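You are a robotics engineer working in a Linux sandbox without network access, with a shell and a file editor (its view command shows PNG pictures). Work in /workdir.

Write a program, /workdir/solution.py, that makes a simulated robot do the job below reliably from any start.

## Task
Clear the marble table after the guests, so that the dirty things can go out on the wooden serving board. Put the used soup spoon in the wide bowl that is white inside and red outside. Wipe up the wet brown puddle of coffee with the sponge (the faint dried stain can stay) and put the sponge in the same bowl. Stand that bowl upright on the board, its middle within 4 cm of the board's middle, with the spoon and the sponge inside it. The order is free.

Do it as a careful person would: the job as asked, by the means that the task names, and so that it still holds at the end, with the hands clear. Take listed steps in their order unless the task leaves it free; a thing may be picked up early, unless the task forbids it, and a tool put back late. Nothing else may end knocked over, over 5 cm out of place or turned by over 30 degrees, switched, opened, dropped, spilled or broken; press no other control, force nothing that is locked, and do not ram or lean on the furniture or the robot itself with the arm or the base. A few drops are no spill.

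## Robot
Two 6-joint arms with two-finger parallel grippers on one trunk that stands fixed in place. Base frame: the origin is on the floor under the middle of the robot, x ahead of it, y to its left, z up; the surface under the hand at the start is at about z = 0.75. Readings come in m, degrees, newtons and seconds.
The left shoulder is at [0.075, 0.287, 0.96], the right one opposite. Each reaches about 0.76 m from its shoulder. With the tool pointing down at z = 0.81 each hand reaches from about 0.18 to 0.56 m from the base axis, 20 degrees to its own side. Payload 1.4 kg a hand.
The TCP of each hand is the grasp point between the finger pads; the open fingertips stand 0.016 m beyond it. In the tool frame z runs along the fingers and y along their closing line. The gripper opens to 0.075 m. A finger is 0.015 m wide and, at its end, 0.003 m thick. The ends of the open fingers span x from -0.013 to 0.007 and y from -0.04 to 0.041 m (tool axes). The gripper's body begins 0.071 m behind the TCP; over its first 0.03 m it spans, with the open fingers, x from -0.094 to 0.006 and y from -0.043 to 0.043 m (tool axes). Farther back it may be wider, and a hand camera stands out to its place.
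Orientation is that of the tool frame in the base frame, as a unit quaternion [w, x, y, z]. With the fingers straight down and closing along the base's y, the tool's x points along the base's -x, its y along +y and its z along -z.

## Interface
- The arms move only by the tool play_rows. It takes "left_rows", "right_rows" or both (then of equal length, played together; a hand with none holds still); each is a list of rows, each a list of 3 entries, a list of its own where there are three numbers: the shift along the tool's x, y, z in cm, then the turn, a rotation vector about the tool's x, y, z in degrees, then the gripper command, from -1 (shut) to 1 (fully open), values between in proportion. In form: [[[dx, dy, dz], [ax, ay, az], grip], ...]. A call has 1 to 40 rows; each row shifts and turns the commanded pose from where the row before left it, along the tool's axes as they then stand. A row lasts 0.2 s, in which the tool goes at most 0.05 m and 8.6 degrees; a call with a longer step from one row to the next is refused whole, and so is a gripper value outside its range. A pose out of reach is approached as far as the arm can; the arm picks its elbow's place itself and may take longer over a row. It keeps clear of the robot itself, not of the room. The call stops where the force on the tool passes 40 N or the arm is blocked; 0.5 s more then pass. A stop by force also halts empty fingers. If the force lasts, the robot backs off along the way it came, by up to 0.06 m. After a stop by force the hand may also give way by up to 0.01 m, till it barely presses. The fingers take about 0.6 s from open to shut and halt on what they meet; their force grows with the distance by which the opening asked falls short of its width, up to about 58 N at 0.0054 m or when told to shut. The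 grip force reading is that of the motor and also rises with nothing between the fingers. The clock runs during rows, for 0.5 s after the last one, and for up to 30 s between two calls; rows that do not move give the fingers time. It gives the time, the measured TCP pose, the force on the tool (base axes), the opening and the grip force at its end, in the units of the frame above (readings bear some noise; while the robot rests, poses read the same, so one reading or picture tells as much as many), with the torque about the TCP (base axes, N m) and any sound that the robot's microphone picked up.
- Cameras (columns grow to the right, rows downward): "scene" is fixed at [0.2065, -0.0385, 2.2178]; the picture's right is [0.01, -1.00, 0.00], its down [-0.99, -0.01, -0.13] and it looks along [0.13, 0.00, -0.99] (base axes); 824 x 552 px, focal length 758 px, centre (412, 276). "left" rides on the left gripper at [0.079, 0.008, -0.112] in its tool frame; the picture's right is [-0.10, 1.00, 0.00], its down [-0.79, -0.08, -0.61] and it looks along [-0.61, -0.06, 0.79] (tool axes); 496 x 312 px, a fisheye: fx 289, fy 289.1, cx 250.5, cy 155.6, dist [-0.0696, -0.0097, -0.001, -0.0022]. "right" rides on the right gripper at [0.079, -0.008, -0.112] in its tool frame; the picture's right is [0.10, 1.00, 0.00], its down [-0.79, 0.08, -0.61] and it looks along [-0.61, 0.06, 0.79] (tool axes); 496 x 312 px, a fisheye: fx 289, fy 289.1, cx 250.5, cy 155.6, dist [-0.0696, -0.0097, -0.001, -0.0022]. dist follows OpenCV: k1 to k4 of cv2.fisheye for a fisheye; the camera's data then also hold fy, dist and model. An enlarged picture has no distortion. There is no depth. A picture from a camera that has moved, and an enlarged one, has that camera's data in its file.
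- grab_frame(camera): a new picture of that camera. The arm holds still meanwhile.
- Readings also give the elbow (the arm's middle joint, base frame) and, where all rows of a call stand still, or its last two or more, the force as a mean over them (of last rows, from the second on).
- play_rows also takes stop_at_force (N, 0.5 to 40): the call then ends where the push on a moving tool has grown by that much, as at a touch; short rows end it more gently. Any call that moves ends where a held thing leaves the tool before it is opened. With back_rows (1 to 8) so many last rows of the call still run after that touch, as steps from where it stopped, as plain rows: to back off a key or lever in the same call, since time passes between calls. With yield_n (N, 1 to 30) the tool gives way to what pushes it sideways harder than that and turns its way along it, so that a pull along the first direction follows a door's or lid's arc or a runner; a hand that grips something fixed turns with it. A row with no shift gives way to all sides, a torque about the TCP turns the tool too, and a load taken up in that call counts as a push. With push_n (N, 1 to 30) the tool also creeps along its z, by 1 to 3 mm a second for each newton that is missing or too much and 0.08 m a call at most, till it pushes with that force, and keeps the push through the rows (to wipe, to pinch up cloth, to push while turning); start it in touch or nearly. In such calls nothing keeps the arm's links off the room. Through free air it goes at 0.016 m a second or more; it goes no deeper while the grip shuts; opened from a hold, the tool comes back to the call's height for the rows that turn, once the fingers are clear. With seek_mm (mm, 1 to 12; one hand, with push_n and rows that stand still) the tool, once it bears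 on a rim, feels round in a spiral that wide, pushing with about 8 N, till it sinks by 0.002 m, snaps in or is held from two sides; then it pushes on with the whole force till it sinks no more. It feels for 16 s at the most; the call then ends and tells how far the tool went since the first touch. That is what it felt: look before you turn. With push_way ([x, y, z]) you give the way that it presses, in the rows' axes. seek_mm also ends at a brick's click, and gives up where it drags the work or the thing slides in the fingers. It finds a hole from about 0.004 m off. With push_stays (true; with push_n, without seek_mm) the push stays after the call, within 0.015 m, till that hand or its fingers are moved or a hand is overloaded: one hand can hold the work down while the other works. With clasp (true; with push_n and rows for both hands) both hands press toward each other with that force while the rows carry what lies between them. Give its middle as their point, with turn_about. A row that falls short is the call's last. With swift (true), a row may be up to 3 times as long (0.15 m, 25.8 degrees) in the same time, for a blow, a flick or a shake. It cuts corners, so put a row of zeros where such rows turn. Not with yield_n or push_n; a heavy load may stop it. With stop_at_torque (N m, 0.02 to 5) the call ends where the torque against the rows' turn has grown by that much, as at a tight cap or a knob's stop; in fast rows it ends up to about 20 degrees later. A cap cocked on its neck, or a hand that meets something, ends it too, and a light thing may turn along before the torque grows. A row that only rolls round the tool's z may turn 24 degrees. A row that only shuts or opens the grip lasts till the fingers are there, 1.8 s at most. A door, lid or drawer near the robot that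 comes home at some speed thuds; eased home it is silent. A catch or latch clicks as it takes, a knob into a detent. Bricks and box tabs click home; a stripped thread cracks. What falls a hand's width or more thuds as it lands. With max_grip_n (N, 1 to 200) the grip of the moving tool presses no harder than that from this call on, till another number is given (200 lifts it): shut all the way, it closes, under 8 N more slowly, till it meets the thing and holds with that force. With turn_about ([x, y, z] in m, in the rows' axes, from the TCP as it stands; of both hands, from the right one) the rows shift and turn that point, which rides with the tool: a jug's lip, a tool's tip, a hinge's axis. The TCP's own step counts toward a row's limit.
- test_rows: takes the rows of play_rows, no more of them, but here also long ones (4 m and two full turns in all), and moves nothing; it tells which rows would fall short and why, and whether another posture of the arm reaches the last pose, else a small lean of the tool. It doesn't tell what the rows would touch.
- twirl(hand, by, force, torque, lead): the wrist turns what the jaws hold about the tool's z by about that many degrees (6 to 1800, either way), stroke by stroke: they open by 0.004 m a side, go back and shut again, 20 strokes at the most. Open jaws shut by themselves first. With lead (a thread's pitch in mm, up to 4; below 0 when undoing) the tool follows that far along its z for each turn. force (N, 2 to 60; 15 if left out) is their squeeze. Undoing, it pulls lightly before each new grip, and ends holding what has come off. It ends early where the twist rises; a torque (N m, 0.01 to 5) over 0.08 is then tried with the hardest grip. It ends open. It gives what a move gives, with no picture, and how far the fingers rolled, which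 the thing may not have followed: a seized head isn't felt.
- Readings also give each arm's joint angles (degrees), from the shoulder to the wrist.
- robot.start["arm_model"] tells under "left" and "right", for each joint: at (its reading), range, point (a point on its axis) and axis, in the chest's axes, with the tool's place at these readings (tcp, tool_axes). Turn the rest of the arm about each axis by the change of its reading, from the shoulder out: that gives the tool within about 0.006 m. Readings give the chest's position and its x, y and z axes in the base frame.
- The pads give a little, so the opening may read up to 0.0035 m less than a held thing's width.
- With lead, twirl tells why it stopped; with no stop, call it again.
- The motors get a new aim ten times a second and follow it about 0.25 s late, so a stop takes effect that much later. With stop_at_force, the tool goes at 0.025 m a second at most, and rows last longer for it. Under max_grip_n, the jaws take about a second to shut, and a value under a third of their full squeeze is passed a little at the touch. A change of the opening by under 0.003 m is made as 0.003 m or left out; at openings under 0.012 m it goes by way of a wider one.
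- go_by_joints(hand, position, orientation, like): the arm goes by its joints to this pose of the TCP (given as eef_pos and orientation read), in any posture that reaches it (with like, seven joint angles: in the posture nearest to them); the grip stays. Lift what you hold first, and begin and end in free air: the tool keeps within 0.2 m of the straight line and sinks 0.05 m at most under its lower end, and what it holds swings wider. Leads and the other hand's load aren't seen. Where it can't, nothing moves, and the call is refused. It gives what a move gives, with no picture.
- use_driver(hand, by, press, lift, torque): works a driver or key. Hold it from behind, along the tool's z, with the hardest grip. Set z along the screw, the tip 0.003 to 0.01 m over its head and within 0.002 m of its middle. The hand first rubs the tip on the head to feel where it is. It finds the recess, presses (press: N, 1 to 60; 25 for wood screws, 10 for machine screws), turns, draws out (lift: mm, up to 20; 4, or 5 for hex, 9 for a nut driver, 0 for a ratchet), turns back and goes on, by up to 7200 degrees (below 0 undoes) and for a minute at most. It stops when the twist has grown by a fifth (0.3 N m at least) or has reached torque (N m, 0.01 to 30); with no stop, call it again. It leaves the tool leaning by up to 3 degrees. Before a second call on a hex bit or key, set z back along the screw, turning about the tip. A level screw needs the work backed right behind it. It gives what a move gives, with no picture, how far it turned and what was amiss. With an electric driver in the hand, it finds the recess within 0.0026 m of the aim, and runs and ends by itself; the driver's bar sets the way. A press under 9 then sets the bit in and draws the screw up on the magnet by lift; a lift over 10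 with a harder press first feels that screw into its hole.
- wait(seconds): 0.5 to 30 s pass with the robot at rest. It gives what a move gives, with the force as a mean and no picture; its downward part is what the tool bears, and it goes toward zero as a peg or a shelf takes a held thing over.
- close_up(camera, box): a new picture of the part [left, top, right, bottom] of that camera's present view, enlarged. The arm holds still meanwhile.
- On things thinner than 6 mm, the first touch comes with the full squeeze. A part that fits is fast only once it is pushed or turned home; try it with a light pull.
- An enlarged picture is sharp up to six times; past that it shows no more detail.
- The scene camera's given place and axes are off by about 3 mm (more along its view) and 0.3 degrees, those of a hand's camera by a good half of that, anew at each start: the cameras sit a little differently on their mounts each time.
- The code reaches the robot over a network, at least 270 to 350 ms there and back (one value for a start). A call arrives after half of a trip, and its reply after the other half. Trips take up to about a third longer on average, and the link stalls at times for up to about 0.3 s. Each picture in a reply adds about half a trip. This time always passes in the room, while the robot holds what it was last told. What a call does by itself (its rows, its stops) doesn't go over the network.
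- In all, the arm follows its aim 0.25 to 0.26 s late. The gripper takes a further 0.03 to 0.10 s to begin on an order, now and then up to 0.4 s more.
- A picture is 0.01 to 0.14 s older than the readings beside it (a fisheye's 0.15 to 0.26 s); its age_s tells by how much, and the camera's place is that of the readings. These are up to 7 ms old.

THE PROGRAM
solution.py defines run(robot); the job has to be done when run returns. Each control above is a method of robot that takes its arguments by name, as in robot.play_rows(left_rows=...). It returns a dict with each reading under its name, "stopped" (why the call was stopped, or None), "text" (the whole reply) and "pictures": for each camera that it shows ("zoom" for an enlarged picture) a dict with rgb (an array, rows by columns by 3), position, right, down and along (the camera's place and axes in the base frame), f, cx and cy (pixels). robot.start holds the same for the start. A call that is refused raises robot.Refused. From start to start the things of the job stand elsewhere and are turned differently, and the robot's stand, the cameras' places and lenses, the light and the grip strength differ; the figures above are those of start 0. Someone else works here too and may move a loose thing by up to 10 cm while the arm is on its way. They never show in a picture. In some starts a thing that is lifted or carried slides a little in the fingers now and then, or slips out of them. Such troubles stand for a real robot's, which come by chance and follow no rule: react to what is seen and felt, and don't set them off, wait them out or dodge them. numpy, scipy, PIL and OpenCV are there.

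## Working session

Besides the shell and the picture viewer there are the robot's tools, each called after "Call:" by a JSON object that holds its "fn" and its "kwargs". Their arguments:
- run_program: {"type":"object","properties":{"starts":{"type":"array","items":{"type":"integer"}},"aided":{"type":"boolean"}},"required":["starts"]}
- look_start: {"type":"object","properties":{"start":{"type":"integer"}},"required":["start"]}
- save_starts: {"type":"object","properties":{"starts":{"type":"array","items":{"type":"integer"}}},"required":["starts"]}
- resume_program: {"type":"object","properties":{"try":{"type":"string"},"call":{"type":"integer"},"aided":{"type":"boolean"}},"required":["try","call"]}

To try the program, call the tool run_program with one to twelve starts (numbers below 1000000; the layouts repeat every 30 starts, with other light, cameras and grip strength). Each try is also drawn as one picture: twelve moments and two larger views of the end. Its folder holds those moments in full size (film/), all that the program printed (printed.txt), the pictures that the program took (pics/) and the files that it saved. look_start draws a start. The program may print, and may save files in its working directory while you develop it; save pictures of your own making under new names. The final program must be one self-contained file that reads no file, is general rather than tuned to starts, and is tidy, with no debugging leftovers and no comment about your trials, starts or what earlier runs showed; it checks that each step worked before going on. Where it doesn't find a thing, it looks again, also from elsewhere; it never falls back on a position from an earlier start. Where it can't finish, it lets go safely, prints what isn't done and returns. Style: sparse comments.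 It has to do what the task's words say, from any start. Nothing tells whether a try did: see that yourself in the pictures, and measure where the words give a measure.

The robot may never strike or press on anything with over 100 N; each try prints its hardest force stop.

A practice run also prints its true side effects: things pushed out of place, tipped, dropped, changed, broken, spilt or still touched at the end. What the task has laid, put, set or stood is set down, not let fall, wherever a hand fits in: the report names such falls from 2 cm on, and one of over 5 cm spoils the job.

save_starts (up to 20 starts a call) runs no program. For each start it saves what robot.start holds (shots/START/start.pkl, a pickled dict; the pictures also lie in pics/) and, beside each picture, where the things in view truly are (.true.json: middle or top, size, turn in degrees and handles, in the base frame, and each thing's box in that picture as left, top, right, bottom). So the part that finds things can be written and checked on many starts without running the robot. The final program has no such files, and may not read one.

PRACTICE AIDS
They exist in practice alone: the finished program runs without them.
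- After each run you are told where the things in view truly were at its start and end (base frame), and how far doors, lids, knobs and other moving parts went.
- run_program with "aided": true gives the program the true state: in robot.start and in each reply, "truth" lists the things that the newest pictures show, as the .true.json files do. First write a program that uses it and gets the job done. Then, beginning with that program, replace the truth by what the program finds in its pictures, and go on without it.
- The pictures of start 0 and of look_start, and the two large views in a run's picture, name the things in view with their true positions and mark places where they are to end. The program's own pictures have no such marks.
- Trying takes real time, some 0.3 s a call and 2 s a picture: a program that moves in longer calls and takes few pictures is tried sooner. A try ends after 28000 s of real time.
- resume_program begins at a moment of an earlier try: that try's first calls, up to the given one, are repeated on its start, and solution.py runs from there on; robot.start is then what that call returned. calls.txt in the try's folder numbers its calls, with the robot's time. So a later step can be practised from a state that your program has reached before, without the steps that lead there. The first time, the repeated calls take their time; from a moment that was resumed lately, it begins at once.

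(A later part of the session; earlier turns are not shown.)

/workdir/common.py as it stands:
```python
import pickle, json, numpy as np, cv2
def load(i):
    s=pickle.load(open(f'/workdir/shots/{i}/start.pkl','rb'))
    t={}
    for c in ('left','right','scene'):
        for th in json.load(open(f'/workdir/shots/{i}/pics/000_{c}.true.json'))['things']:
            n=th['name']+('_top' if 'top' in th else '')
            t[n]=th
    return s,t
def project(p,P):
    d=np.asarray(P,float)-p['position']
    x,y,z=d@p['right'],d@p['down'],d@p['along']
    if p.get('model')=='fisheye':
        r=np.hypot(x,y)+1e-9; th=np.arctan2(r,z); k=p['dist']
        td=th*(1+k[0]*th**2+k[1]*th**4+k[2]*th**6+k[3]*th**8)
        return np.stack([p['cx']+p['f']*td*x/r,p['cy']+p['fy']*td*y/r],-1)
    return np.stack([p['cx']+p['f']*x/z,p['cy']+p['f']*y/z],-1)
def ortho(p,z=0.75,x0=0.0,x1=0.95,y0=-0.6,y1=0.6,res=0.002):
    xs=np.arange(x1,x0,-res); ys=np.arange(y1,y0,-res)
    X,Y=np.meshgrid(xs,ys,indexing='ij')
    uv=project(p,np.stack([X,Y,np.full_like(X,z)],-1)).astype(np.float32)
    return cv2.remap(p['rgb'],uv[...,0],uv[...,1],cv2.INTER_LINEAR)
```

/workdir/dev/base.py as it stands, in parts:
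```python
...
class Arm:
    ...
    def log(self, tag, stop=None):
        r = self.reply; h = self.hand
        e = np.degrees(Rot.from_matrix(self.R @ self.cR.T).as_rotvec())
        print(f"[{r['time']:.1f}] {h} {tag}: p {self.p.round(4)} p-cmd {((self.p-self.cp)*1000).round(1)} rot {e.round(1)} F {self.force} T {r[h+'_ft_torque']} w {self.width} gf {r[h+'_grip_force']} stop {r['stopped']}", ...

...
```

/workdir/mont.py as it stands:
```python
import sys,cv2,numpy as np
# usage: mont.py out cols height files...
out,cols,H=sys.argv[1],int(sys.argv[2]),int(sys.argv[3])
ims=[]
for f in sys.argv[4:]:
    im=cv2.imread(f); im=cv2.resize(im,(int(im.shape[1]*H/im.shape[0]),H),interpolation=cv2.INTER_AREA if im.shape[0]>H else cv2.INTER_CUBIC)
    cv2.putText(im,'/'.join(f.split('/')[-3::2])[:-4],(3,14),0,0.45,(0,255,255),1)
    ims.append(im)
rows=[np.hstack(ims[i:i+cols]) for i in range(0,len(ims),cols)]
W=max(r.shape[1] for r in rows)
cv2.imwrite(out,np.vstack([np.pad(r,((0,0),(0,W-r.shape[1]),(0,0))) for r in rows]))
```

View /workdir/view/z.png

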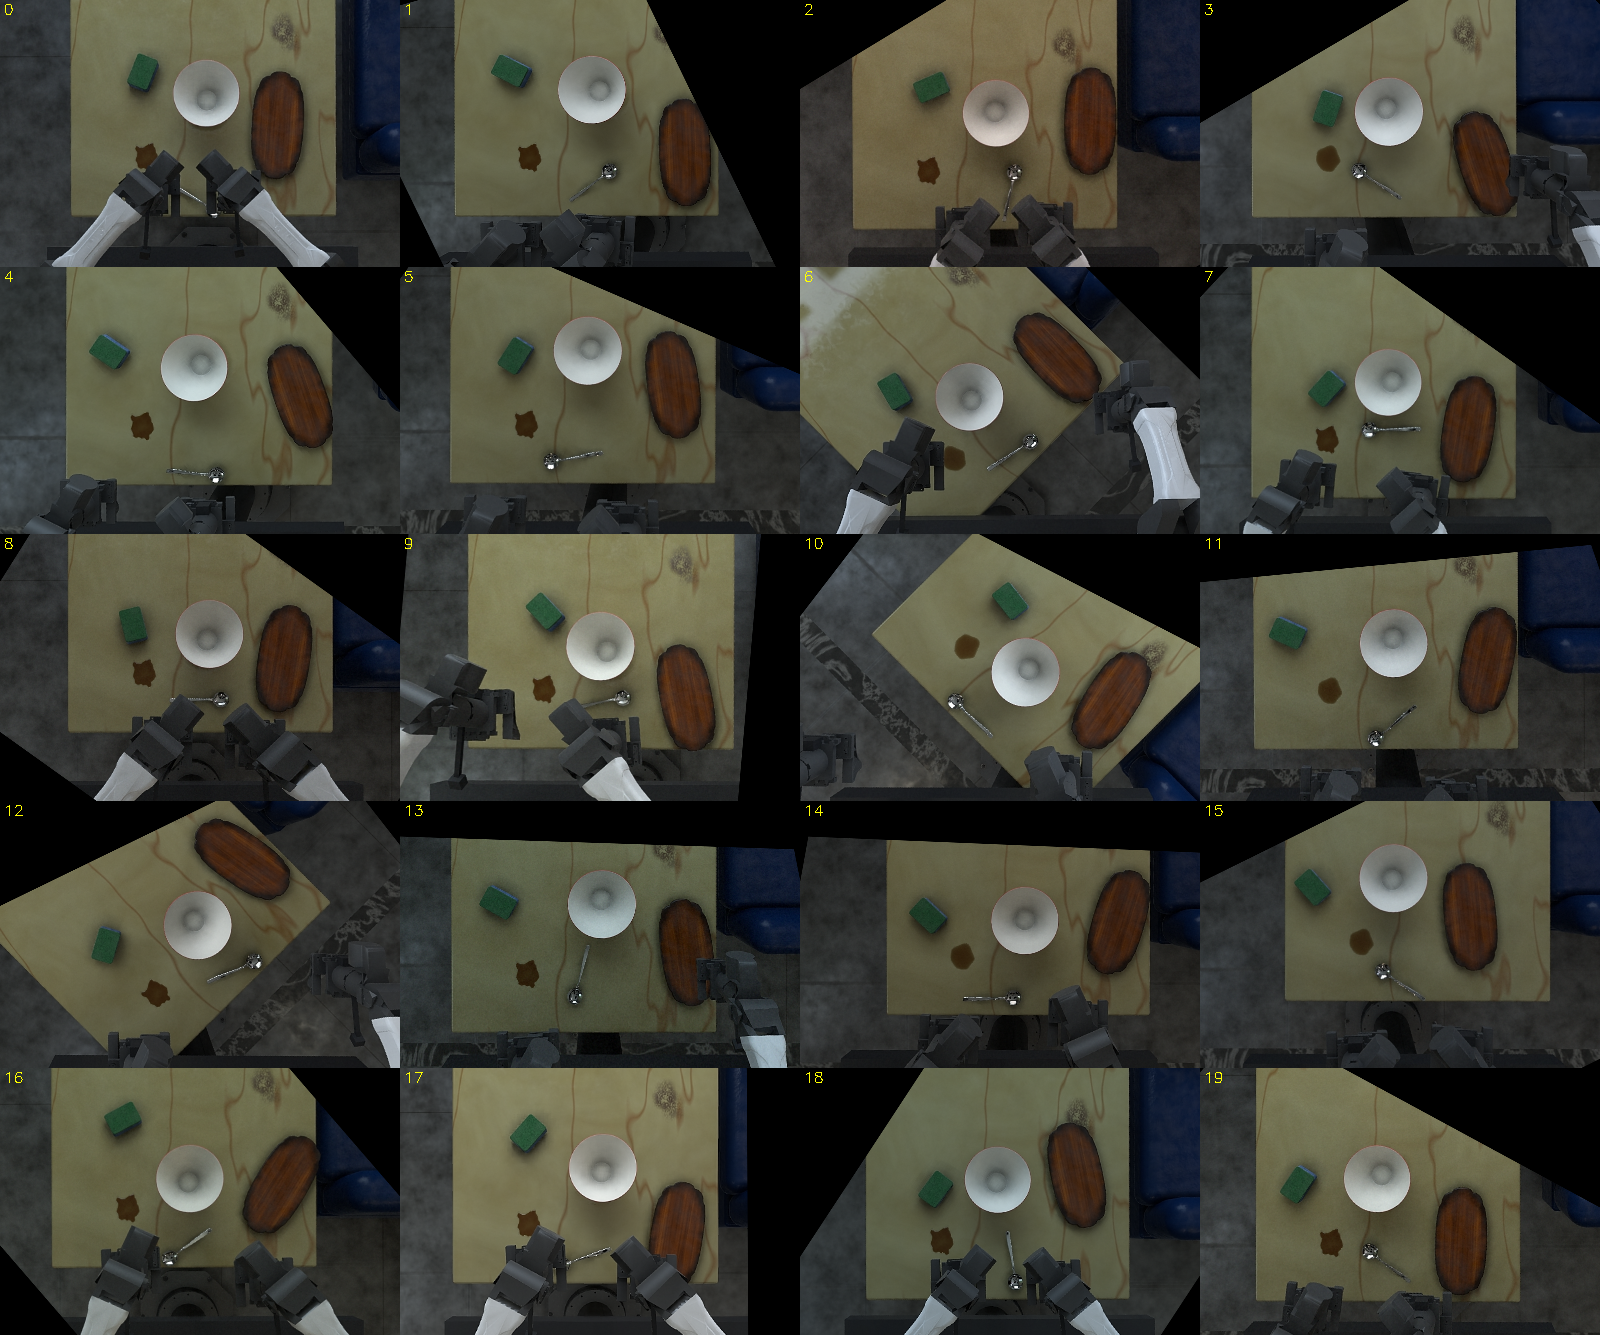

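```bash
cd /workdir && cat > t2.py <<'E'
from common import *
np.set_printoptions(precision=2,suppress=True,linewidth=200)
def tint(rgb):
    f=np.log(rgb.astype(np.float32)+4); return np.stack([f[...,0]-f[...,1],f[...,2]-f[...,1],f[...,1]],-1)
R={}
for i in list(range(20))+list(range(30,50))+list(range(60,80)):
    s,t=load(i)
    for c in ('scene','left','right'):
        p=s['pictures'][c]; T=tint(cv2.GaussianBlur(p['rgb'],(0,0),0.8))
        ol=(T[...,1]<-0.15)&(abs(T[...,0])<0.25)&(T[...,2]>np.log(45))
        ref=np.median(T[ol],0); R.setdefault(c+' table',[]).append([*ref,ol.mean()])
        def at(P):
            uv=project(p,np.array(P)).round().astype(int)
            ok=(uv[:,0]>=0)&(uv[:,1]>=0)&(uv[:,0]<T.shape[1])&(uv[:,1]<T.shape[0])
            return T[uv[ok,1],uv[ok,0]]-ref
        if c=='scene':
            g=np.array([[a,b,0] for a in np.linspace(-1,1,7) for b in np.linspace(-1,1,7)])
            R.setdefault('sponge',[]).append(np.median(at(np.array(t['sponge']['centre'])+[0,0,.016]+g*.015),0))
            R.setdefault('board',[]).append(np.median(at(np.array(t['wooden serving board_top']['top'])+g*.035),0))
            a=np.linspace(0,6.28,40); ring=np.stack([np.cos(a),np.sin(a),0*a],1)
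            for r in (.02,.05,.08):
                R.setdefault(f'bowl{r}',[]).append(np.median(at(np.array(t['noodle bowl']['centre'])+[0,0,.043]+ring*r),0))
for k,v in R.items():
    v=np.array(v); print(k,'min',np.nanmin(v,0),'med',np.nanmedian(v,0),'max',np.nanmax(v,0))
E
python3 t2.py; ls runs/005_start0/pics runs/006_start7/pics; cat runs/004_start1/printed.txt | cut -c1-220
```

```text
scene table min [-0.08 -0.34  4.49  0.2 ] med [ 0.   -0.29  4.67  0.3 ] max [ 0.1  -0.2   4.93  0.42]
sponge min [-0.7  -0.1  -0.43] med [-0.68 -0.08 -0.36] max [-0.64 -0.06 -0.28]
board min [ 0.48 -0.35 -1.1 ] med [ 0.52 -0.21 -0.94] max [ 0.57 -0.12 -0.83]
bowl0.02 min [-0.06  0.22 -0.11] med [-0.05  0.26  0.12] max [-0.03  0.28  0.33]
bowl0.05 min [-0.05  0.24  0.15] med [-0.04  0.26  0.28] max [-0.03  0.28  0.44]
bowl0.08 min [-0.05  0.26  0.31] med [-0.04  0.28  0.42] max [-0.03  0.29  0.54]
left table min [-0.14 -0.32  4.68  0.24] med [-0.01 -0.28  4.92  0.35] max [ 0.05 -0.19  5.12  0.4 ]
right table min [-0.07 -0.34  4.55  0.18] med [ 0.   -0.29  4.92  0.31] max [ 0.07 -0.23  5.14  0.39]
runs/005_start0/pics:
000_left.json
000_left.png
000_right.json
000_right.png
000_scene.json
000_scene.png
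006_right.json
006_right.png
008_right.json
008_right.png
009_left.json
009_left.png
011_left.json
011_left.png
013_right.json
013_right.png
015_left.json
015_left.png
017_left.json
017_left.png
020_left.json
020_left.png
022_left.json
022_left.png
025_left.json
025_left.png
026_scene.json
026_scene.png
029_left.json
029_left.png
033_left.json
033_left.png
036_left.json
036_left.png
040_left.json
040_left.png
042_left.json
042_left.png
044_left.json
044_left.png

runs/006_start7/pics:
000_left.json
000_left.png
000_right.json
000_right.png
000_scene.json
000_scene.png
001_zoom.json
001_zoom.png
006_left.json
006_left.png
008_left.json
008_left.png
011_left.json
011_left.png
012_right.json
012_right.png
015_left.json
015_left.png
016_right.json
016_right.png
018_right.json
018_right.png
027_right.json
027_right.png
029_right.json
029_right.png
032_right.json
032_right.png
034_right.json
034_right.png
036_right.json
036_right.png
039_right.json
039_right.png
041_zoom.json
041_zoom.png
[3.7] right park: p [ 0.2008 -0.4498  0.9994] p-cmd [ 0.8  0.2 -0.6] rot [-0.1  0.6  0. ] F [ 3.4 -0.6  0.8] T [-0.05, 0.07, -0.08] w 0.075 gf 0.1 stop None 
(array([-0.26033504,  0.5200102 ,  2.00060413,  0.07624345, -0.29163158,
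       -0.44307162]), np.float64(0.18727831647310683))
[8.3] left pose: p [0.473  0.1599 0.8046] p-cmd [ 3.  -0.1  4.6] rot [-0.1 -0.6  0.3] F [ 0.2 -0.6  1.4] T [0.08, 0.12, -0.02] w 0.075 gf 0.0 stop None 
(array([-0.4283952 ,  0.63643514,  1.72715024,  0.83283509, -0.52098625,
       -1.68061763]), np.float64(0.07577417685248866))
[15.7] left pose: p [0.3926 0.1013 0.805 ] p-cmd [2.6 1.3 5. ] rot [ 0.2 -0.7  0.5] F [-1.9  0.5  2.4] T [0.1, 0.04, 0.02] w 0.075 gf 0.0 stop None 
(array([ 0.92188675,  0.23357616,  2.45356897, -0.13351765, -0.17644648,
       -0.25747519]), np.float64(0.1201514439830242))
[31.5] right pose: p [ 0.2813 -0.037   0.825 ] p-cmd [ 1.3  3.  25. ] rot [ 0.6 -0.4 -0.1] F [-1.1  1.1  2.6] T [-0.05, 0.01, -0.04] w 0.075 gf 0.0 stop None 
```

```bash
cd /workdir && ls runs/007_start16/pics | grep png | tr '\n' ' '; python3 mont.py view/z.png 3 312 runs/006_start7/pics/{006_left,008_left,011_left,015_left,032_right}.png runs/007_start16/pics/*right.png runs/005_start0/pics/00[68]_right.png; cut -c1-200 runs/005_start0/printed.txt | head -50
```

```text
000_left.png 000_right.png 000_scene.png 005_left.png 013_left.png 014_scene.png 016_left.png 018_left.png 021_left.png 023_left.png 025_left.png 031_right.png 041_right.png 045_right.png 047_right.png [5.4] left pose: p [0.4577 0.2232 0.8616] p-cmd [-2.3  3.2  1.6] rot [ 0.3 -0.   0.8] F [-1.   1.4  0.9] T [0.04, 0.07, 0.05] w 0.0749 gf 0.0 stop None 
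1 [(array([33., 40., 98.,  9., -3., 86.]), np.float64(0.11157252281743411)), (array([ 17.,  13., 136.,  -2.,  -4.,  84.]), np.float64(0.11821348007622601))]
-1 [(array([ 24.,  40.,  98.,   9.,   3., -86.]), np.float64(0.11157252281743411)), (array([  3.,  13., 136.,  -2.,   4., -84.]), np.float64(0.11821348007622606))]
[10.8] right pre: p [ 0.4941 -0.0739  0.9018] p-cmd [0.2 2.1 4.9] rot [ 0.5 -0.3  0.2] F [-1.4 -0.5  1.9] T [0.03, 0.12, -0.06] w 0.045 gf 0.2 stop None 
[13.3] right at: p [ 0.5237 -0.0574  0.8199] p-cmd [-3.8  0.5  1.7] rot [-0.1  0.3  0.1] F [-5.1 -3.1  2. ] T [-0.03, 0.06, -0.04] w 0.045 gf 0.0 stop None 
    at {'bowl': ([0.596, -0.012, 0.792], 0, 85.0), 'board': ([0.52, -0.222, 0.759], 0, 176.0)}
[15.5] right shut: p [ 0.5235 -0.0577  0.8186] p-cmd [-4.   0.2  0.4] rot [-0.   0.6 -0.1] F [-3.9 -2.4  1.3] T [0.07, 0.08, -0.01] w 0.0122 gf 57.8 stop None 
    shut {'bowl': ([0.597, -0.008, 0.794], 3, 89.0), 'board': ([0.52, -0.222, 0.759], 0, 176.0)}
[17.8] right lift: p [ 0.5233 -0.0577  0.82  ] p-cmd [ -4.2   0.2 -10.2] rot [-0.2  1.  -0. ] F [-1.1 -0.3 -3.4] T [0.08, -0.01, -0.03] w 0.0122 gf 58.2 stop None 
    lift {'bowl': ([0.597, -0.008, 0.794], 3, 89.0), 'board': ([0.52, -0.222, 0.759], 0, 176.0)}
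[19.7] right lift: p [ 0.5195 -0.0604  0.8232] p-cmd [ -8.   -2.5 -19. ] rot [-0.7  2.2 -0. ] F [ 0.6  0.5 -4.7] T [0.07, 0.03, -0.04] w 0.0122 gf 58.1 stop None 
    lift {'bowl': ([0.592, -0.011, 0.795], 4, 89.0), 'board': ([0.52, -0.222, 0.759], 0, 176.0)}
[21.6] right lift: p [ 0.5148 -0.0638  0.8276] p-cmd [-12.7  -5.9 -26.6] rot [-1.6  3.6 -0.1] F [ 3.8  2.8 -6.6] T [0.02, -0.02, -0.05] w 0.0122 gf 57.7 stop None 
    lift {'bowl': ([0.585, -0.015, 0.795], 5, 89.0), 'board': ([0.52, -0.222, 0.759], 0, 176.0)}
[23.5] right lift: p [ 0.5089 -0.067   0.8324] p-cmd [-18.6  -9.1 -33.8] rot [-2.7  5.3  0.1] F [-0.3 -1.  -5.2] T [-0.04, 0.13, -0.02] w 0.0122 gf 58.0 stop None 
    lift {'bowl': ([0.579, -0.019, 0.796], 7, 89.0), 'board': ([0.52, -0.222, 0.759], 0, 176.0)}
[28.4] right over: p [ 0.424  -0.24    0.8471] p-cmd [-16.4   3.6 -19.1] rot [0.6 5.2 1. ] F [ 5.1  3.3 -3.9] T [0.0, 0.28, 0.0] w 0.0122 gf 58.0 stop None 
    over {'bowl': ([0.504, -0.216, 0.814], 6, 73.0), 'board': ([0.517, -0.242, 0.759], 0, 178.0)}
    over {'bowl': ([0.504, -0.216, 0.814], 6, 73.0), 'board': ([0.517, -0.242, 0.759], 0, 178.0)}
[30.7] right down: p [ 0.424  -0.2404  0.8464] p-cmd [-16.4   3.2 -14.8] rot [0.7 4.9 1. ] F [ 1.4  0.8 -1.5] T [0.13, 0.28, 0.2] w 0.0122 gf 57.9 stop None 
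[31.9] right down: p [ 0.4242 -0.2406  0.845 ] p-cmd [-16.2   3.  -11.2] rot [0.7 4.3 1. ] F [-1.7  0.8  2. ] T [0.14, 0.22, 0.12] w 0.0122 gf 57.6 stop None 
    down {'bowl': ([0.505, -0.216, 0.813], 5, 73.0), 'board': ([0.517, -0.242, 0.759], 0, 178.0)}
[33.6] right down: p [ 0.4266 -0.2397  0.843 ] p-cmd [-13.8   3.9  -8.2] rot [0.8 3.6 1. ] F [-0.2 -0.8  2.3] T [0.09, 0.21, 0.17] w 0.0122 gf 58.0 stop None 
[34.8] right down: p [ 0.4301 -0.2397  0.8408] p-cmd [-10.3   3.9  -5.4] rot [1.  2.5 0.9] F [-2.5 -0.5  1.8] T [0.12, 0.17, 0.13] w 0.0122 gf 57.9 stop None 
    down {'bowl': ([0.512, -0.215, 0.813], 4, 72.0), 'board': ([0.517, -0.242, 0.759], 0, 178.0)}
[36.5] right down: p [ 0.4339 -0.2389  0.8388] p-cmd [-6.5  4.7 -2.4] rot [1.1 1.8 0.9] F [-2.3  1.1  2.7] T [0.21, 0.04, 0.13] w 0.0122 gf 58.0 stop None 
[37.7] right down: p [ 0.4369 -0.2383  0.837 ] p-cmd [-3.5  5.3  0.8] rot [1.2 1.  0.8] F [-2.4  0.7  3.4] T [0.21, 0.05, 0.15] w 0.0122 gf 58.0 stop None 
    down {'bowl': ([0.52, -0.214, 0.812], 2, 72.0), 'board': ([0.517, -0.242, 0.759], 0, 178.0)}
[39.4] right down: p [ 0.4387 -0.2379  0.8353] p-cmd [-1.7  5.7  4.1] rot [1.3 0.5 0.8] F [-2.4 -0.1  4.4] T [0.26, -0.03, 0.17] w 0.0122 gf 58.0 stop None 
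[40.6] right down: p [ 0.4424 -0.237   0.8328] p-cmd [2.  6.6 6.6] rot [ 1.7 -0.6  0.7] F [-2.3  0.   5.3] T [0.32, 0.15, 0.16] w 0.0122 gf 57.7 stop None 
    down {'bowl': ([0.526, -0.213, 0.811], 1, 72.0), 'board': ([0.517, -0.242, 0.759], 0, 178.0)}
[42.3] right open: p [ 0.442  -0.2397  0.8297] p-cmd [1.6 3.9 3.5] rot [ 0.9 -0.4  0.2] F [ 0.2 -0.2  1.9] T [0.04, 0.08, 0.03] w 0.04 gf 0.0 stop None 
    open {'bowl': ([0.527, -0.213, 0.81], 0, 72.0), 'board': ([0.517, -0.242, 0.759], 0, 178.0)}
[44.5] right back: p [ 0.4055 -0.2498  0.884 ] p-cmd [ 2.7  0.2 -0.9] rot [ 0.4 -0.4 -0. ] F [ 4.4  0.2 -0.6] T [0.03, -0.03, 0.05] w 0.04 gf 0.0 stop None 
    back {'bowl': ([0.527, -0.213, 0.81], 0, 72.0), 'board': ([0.517, -0.242, 0.759], 0, 178.0)}
```

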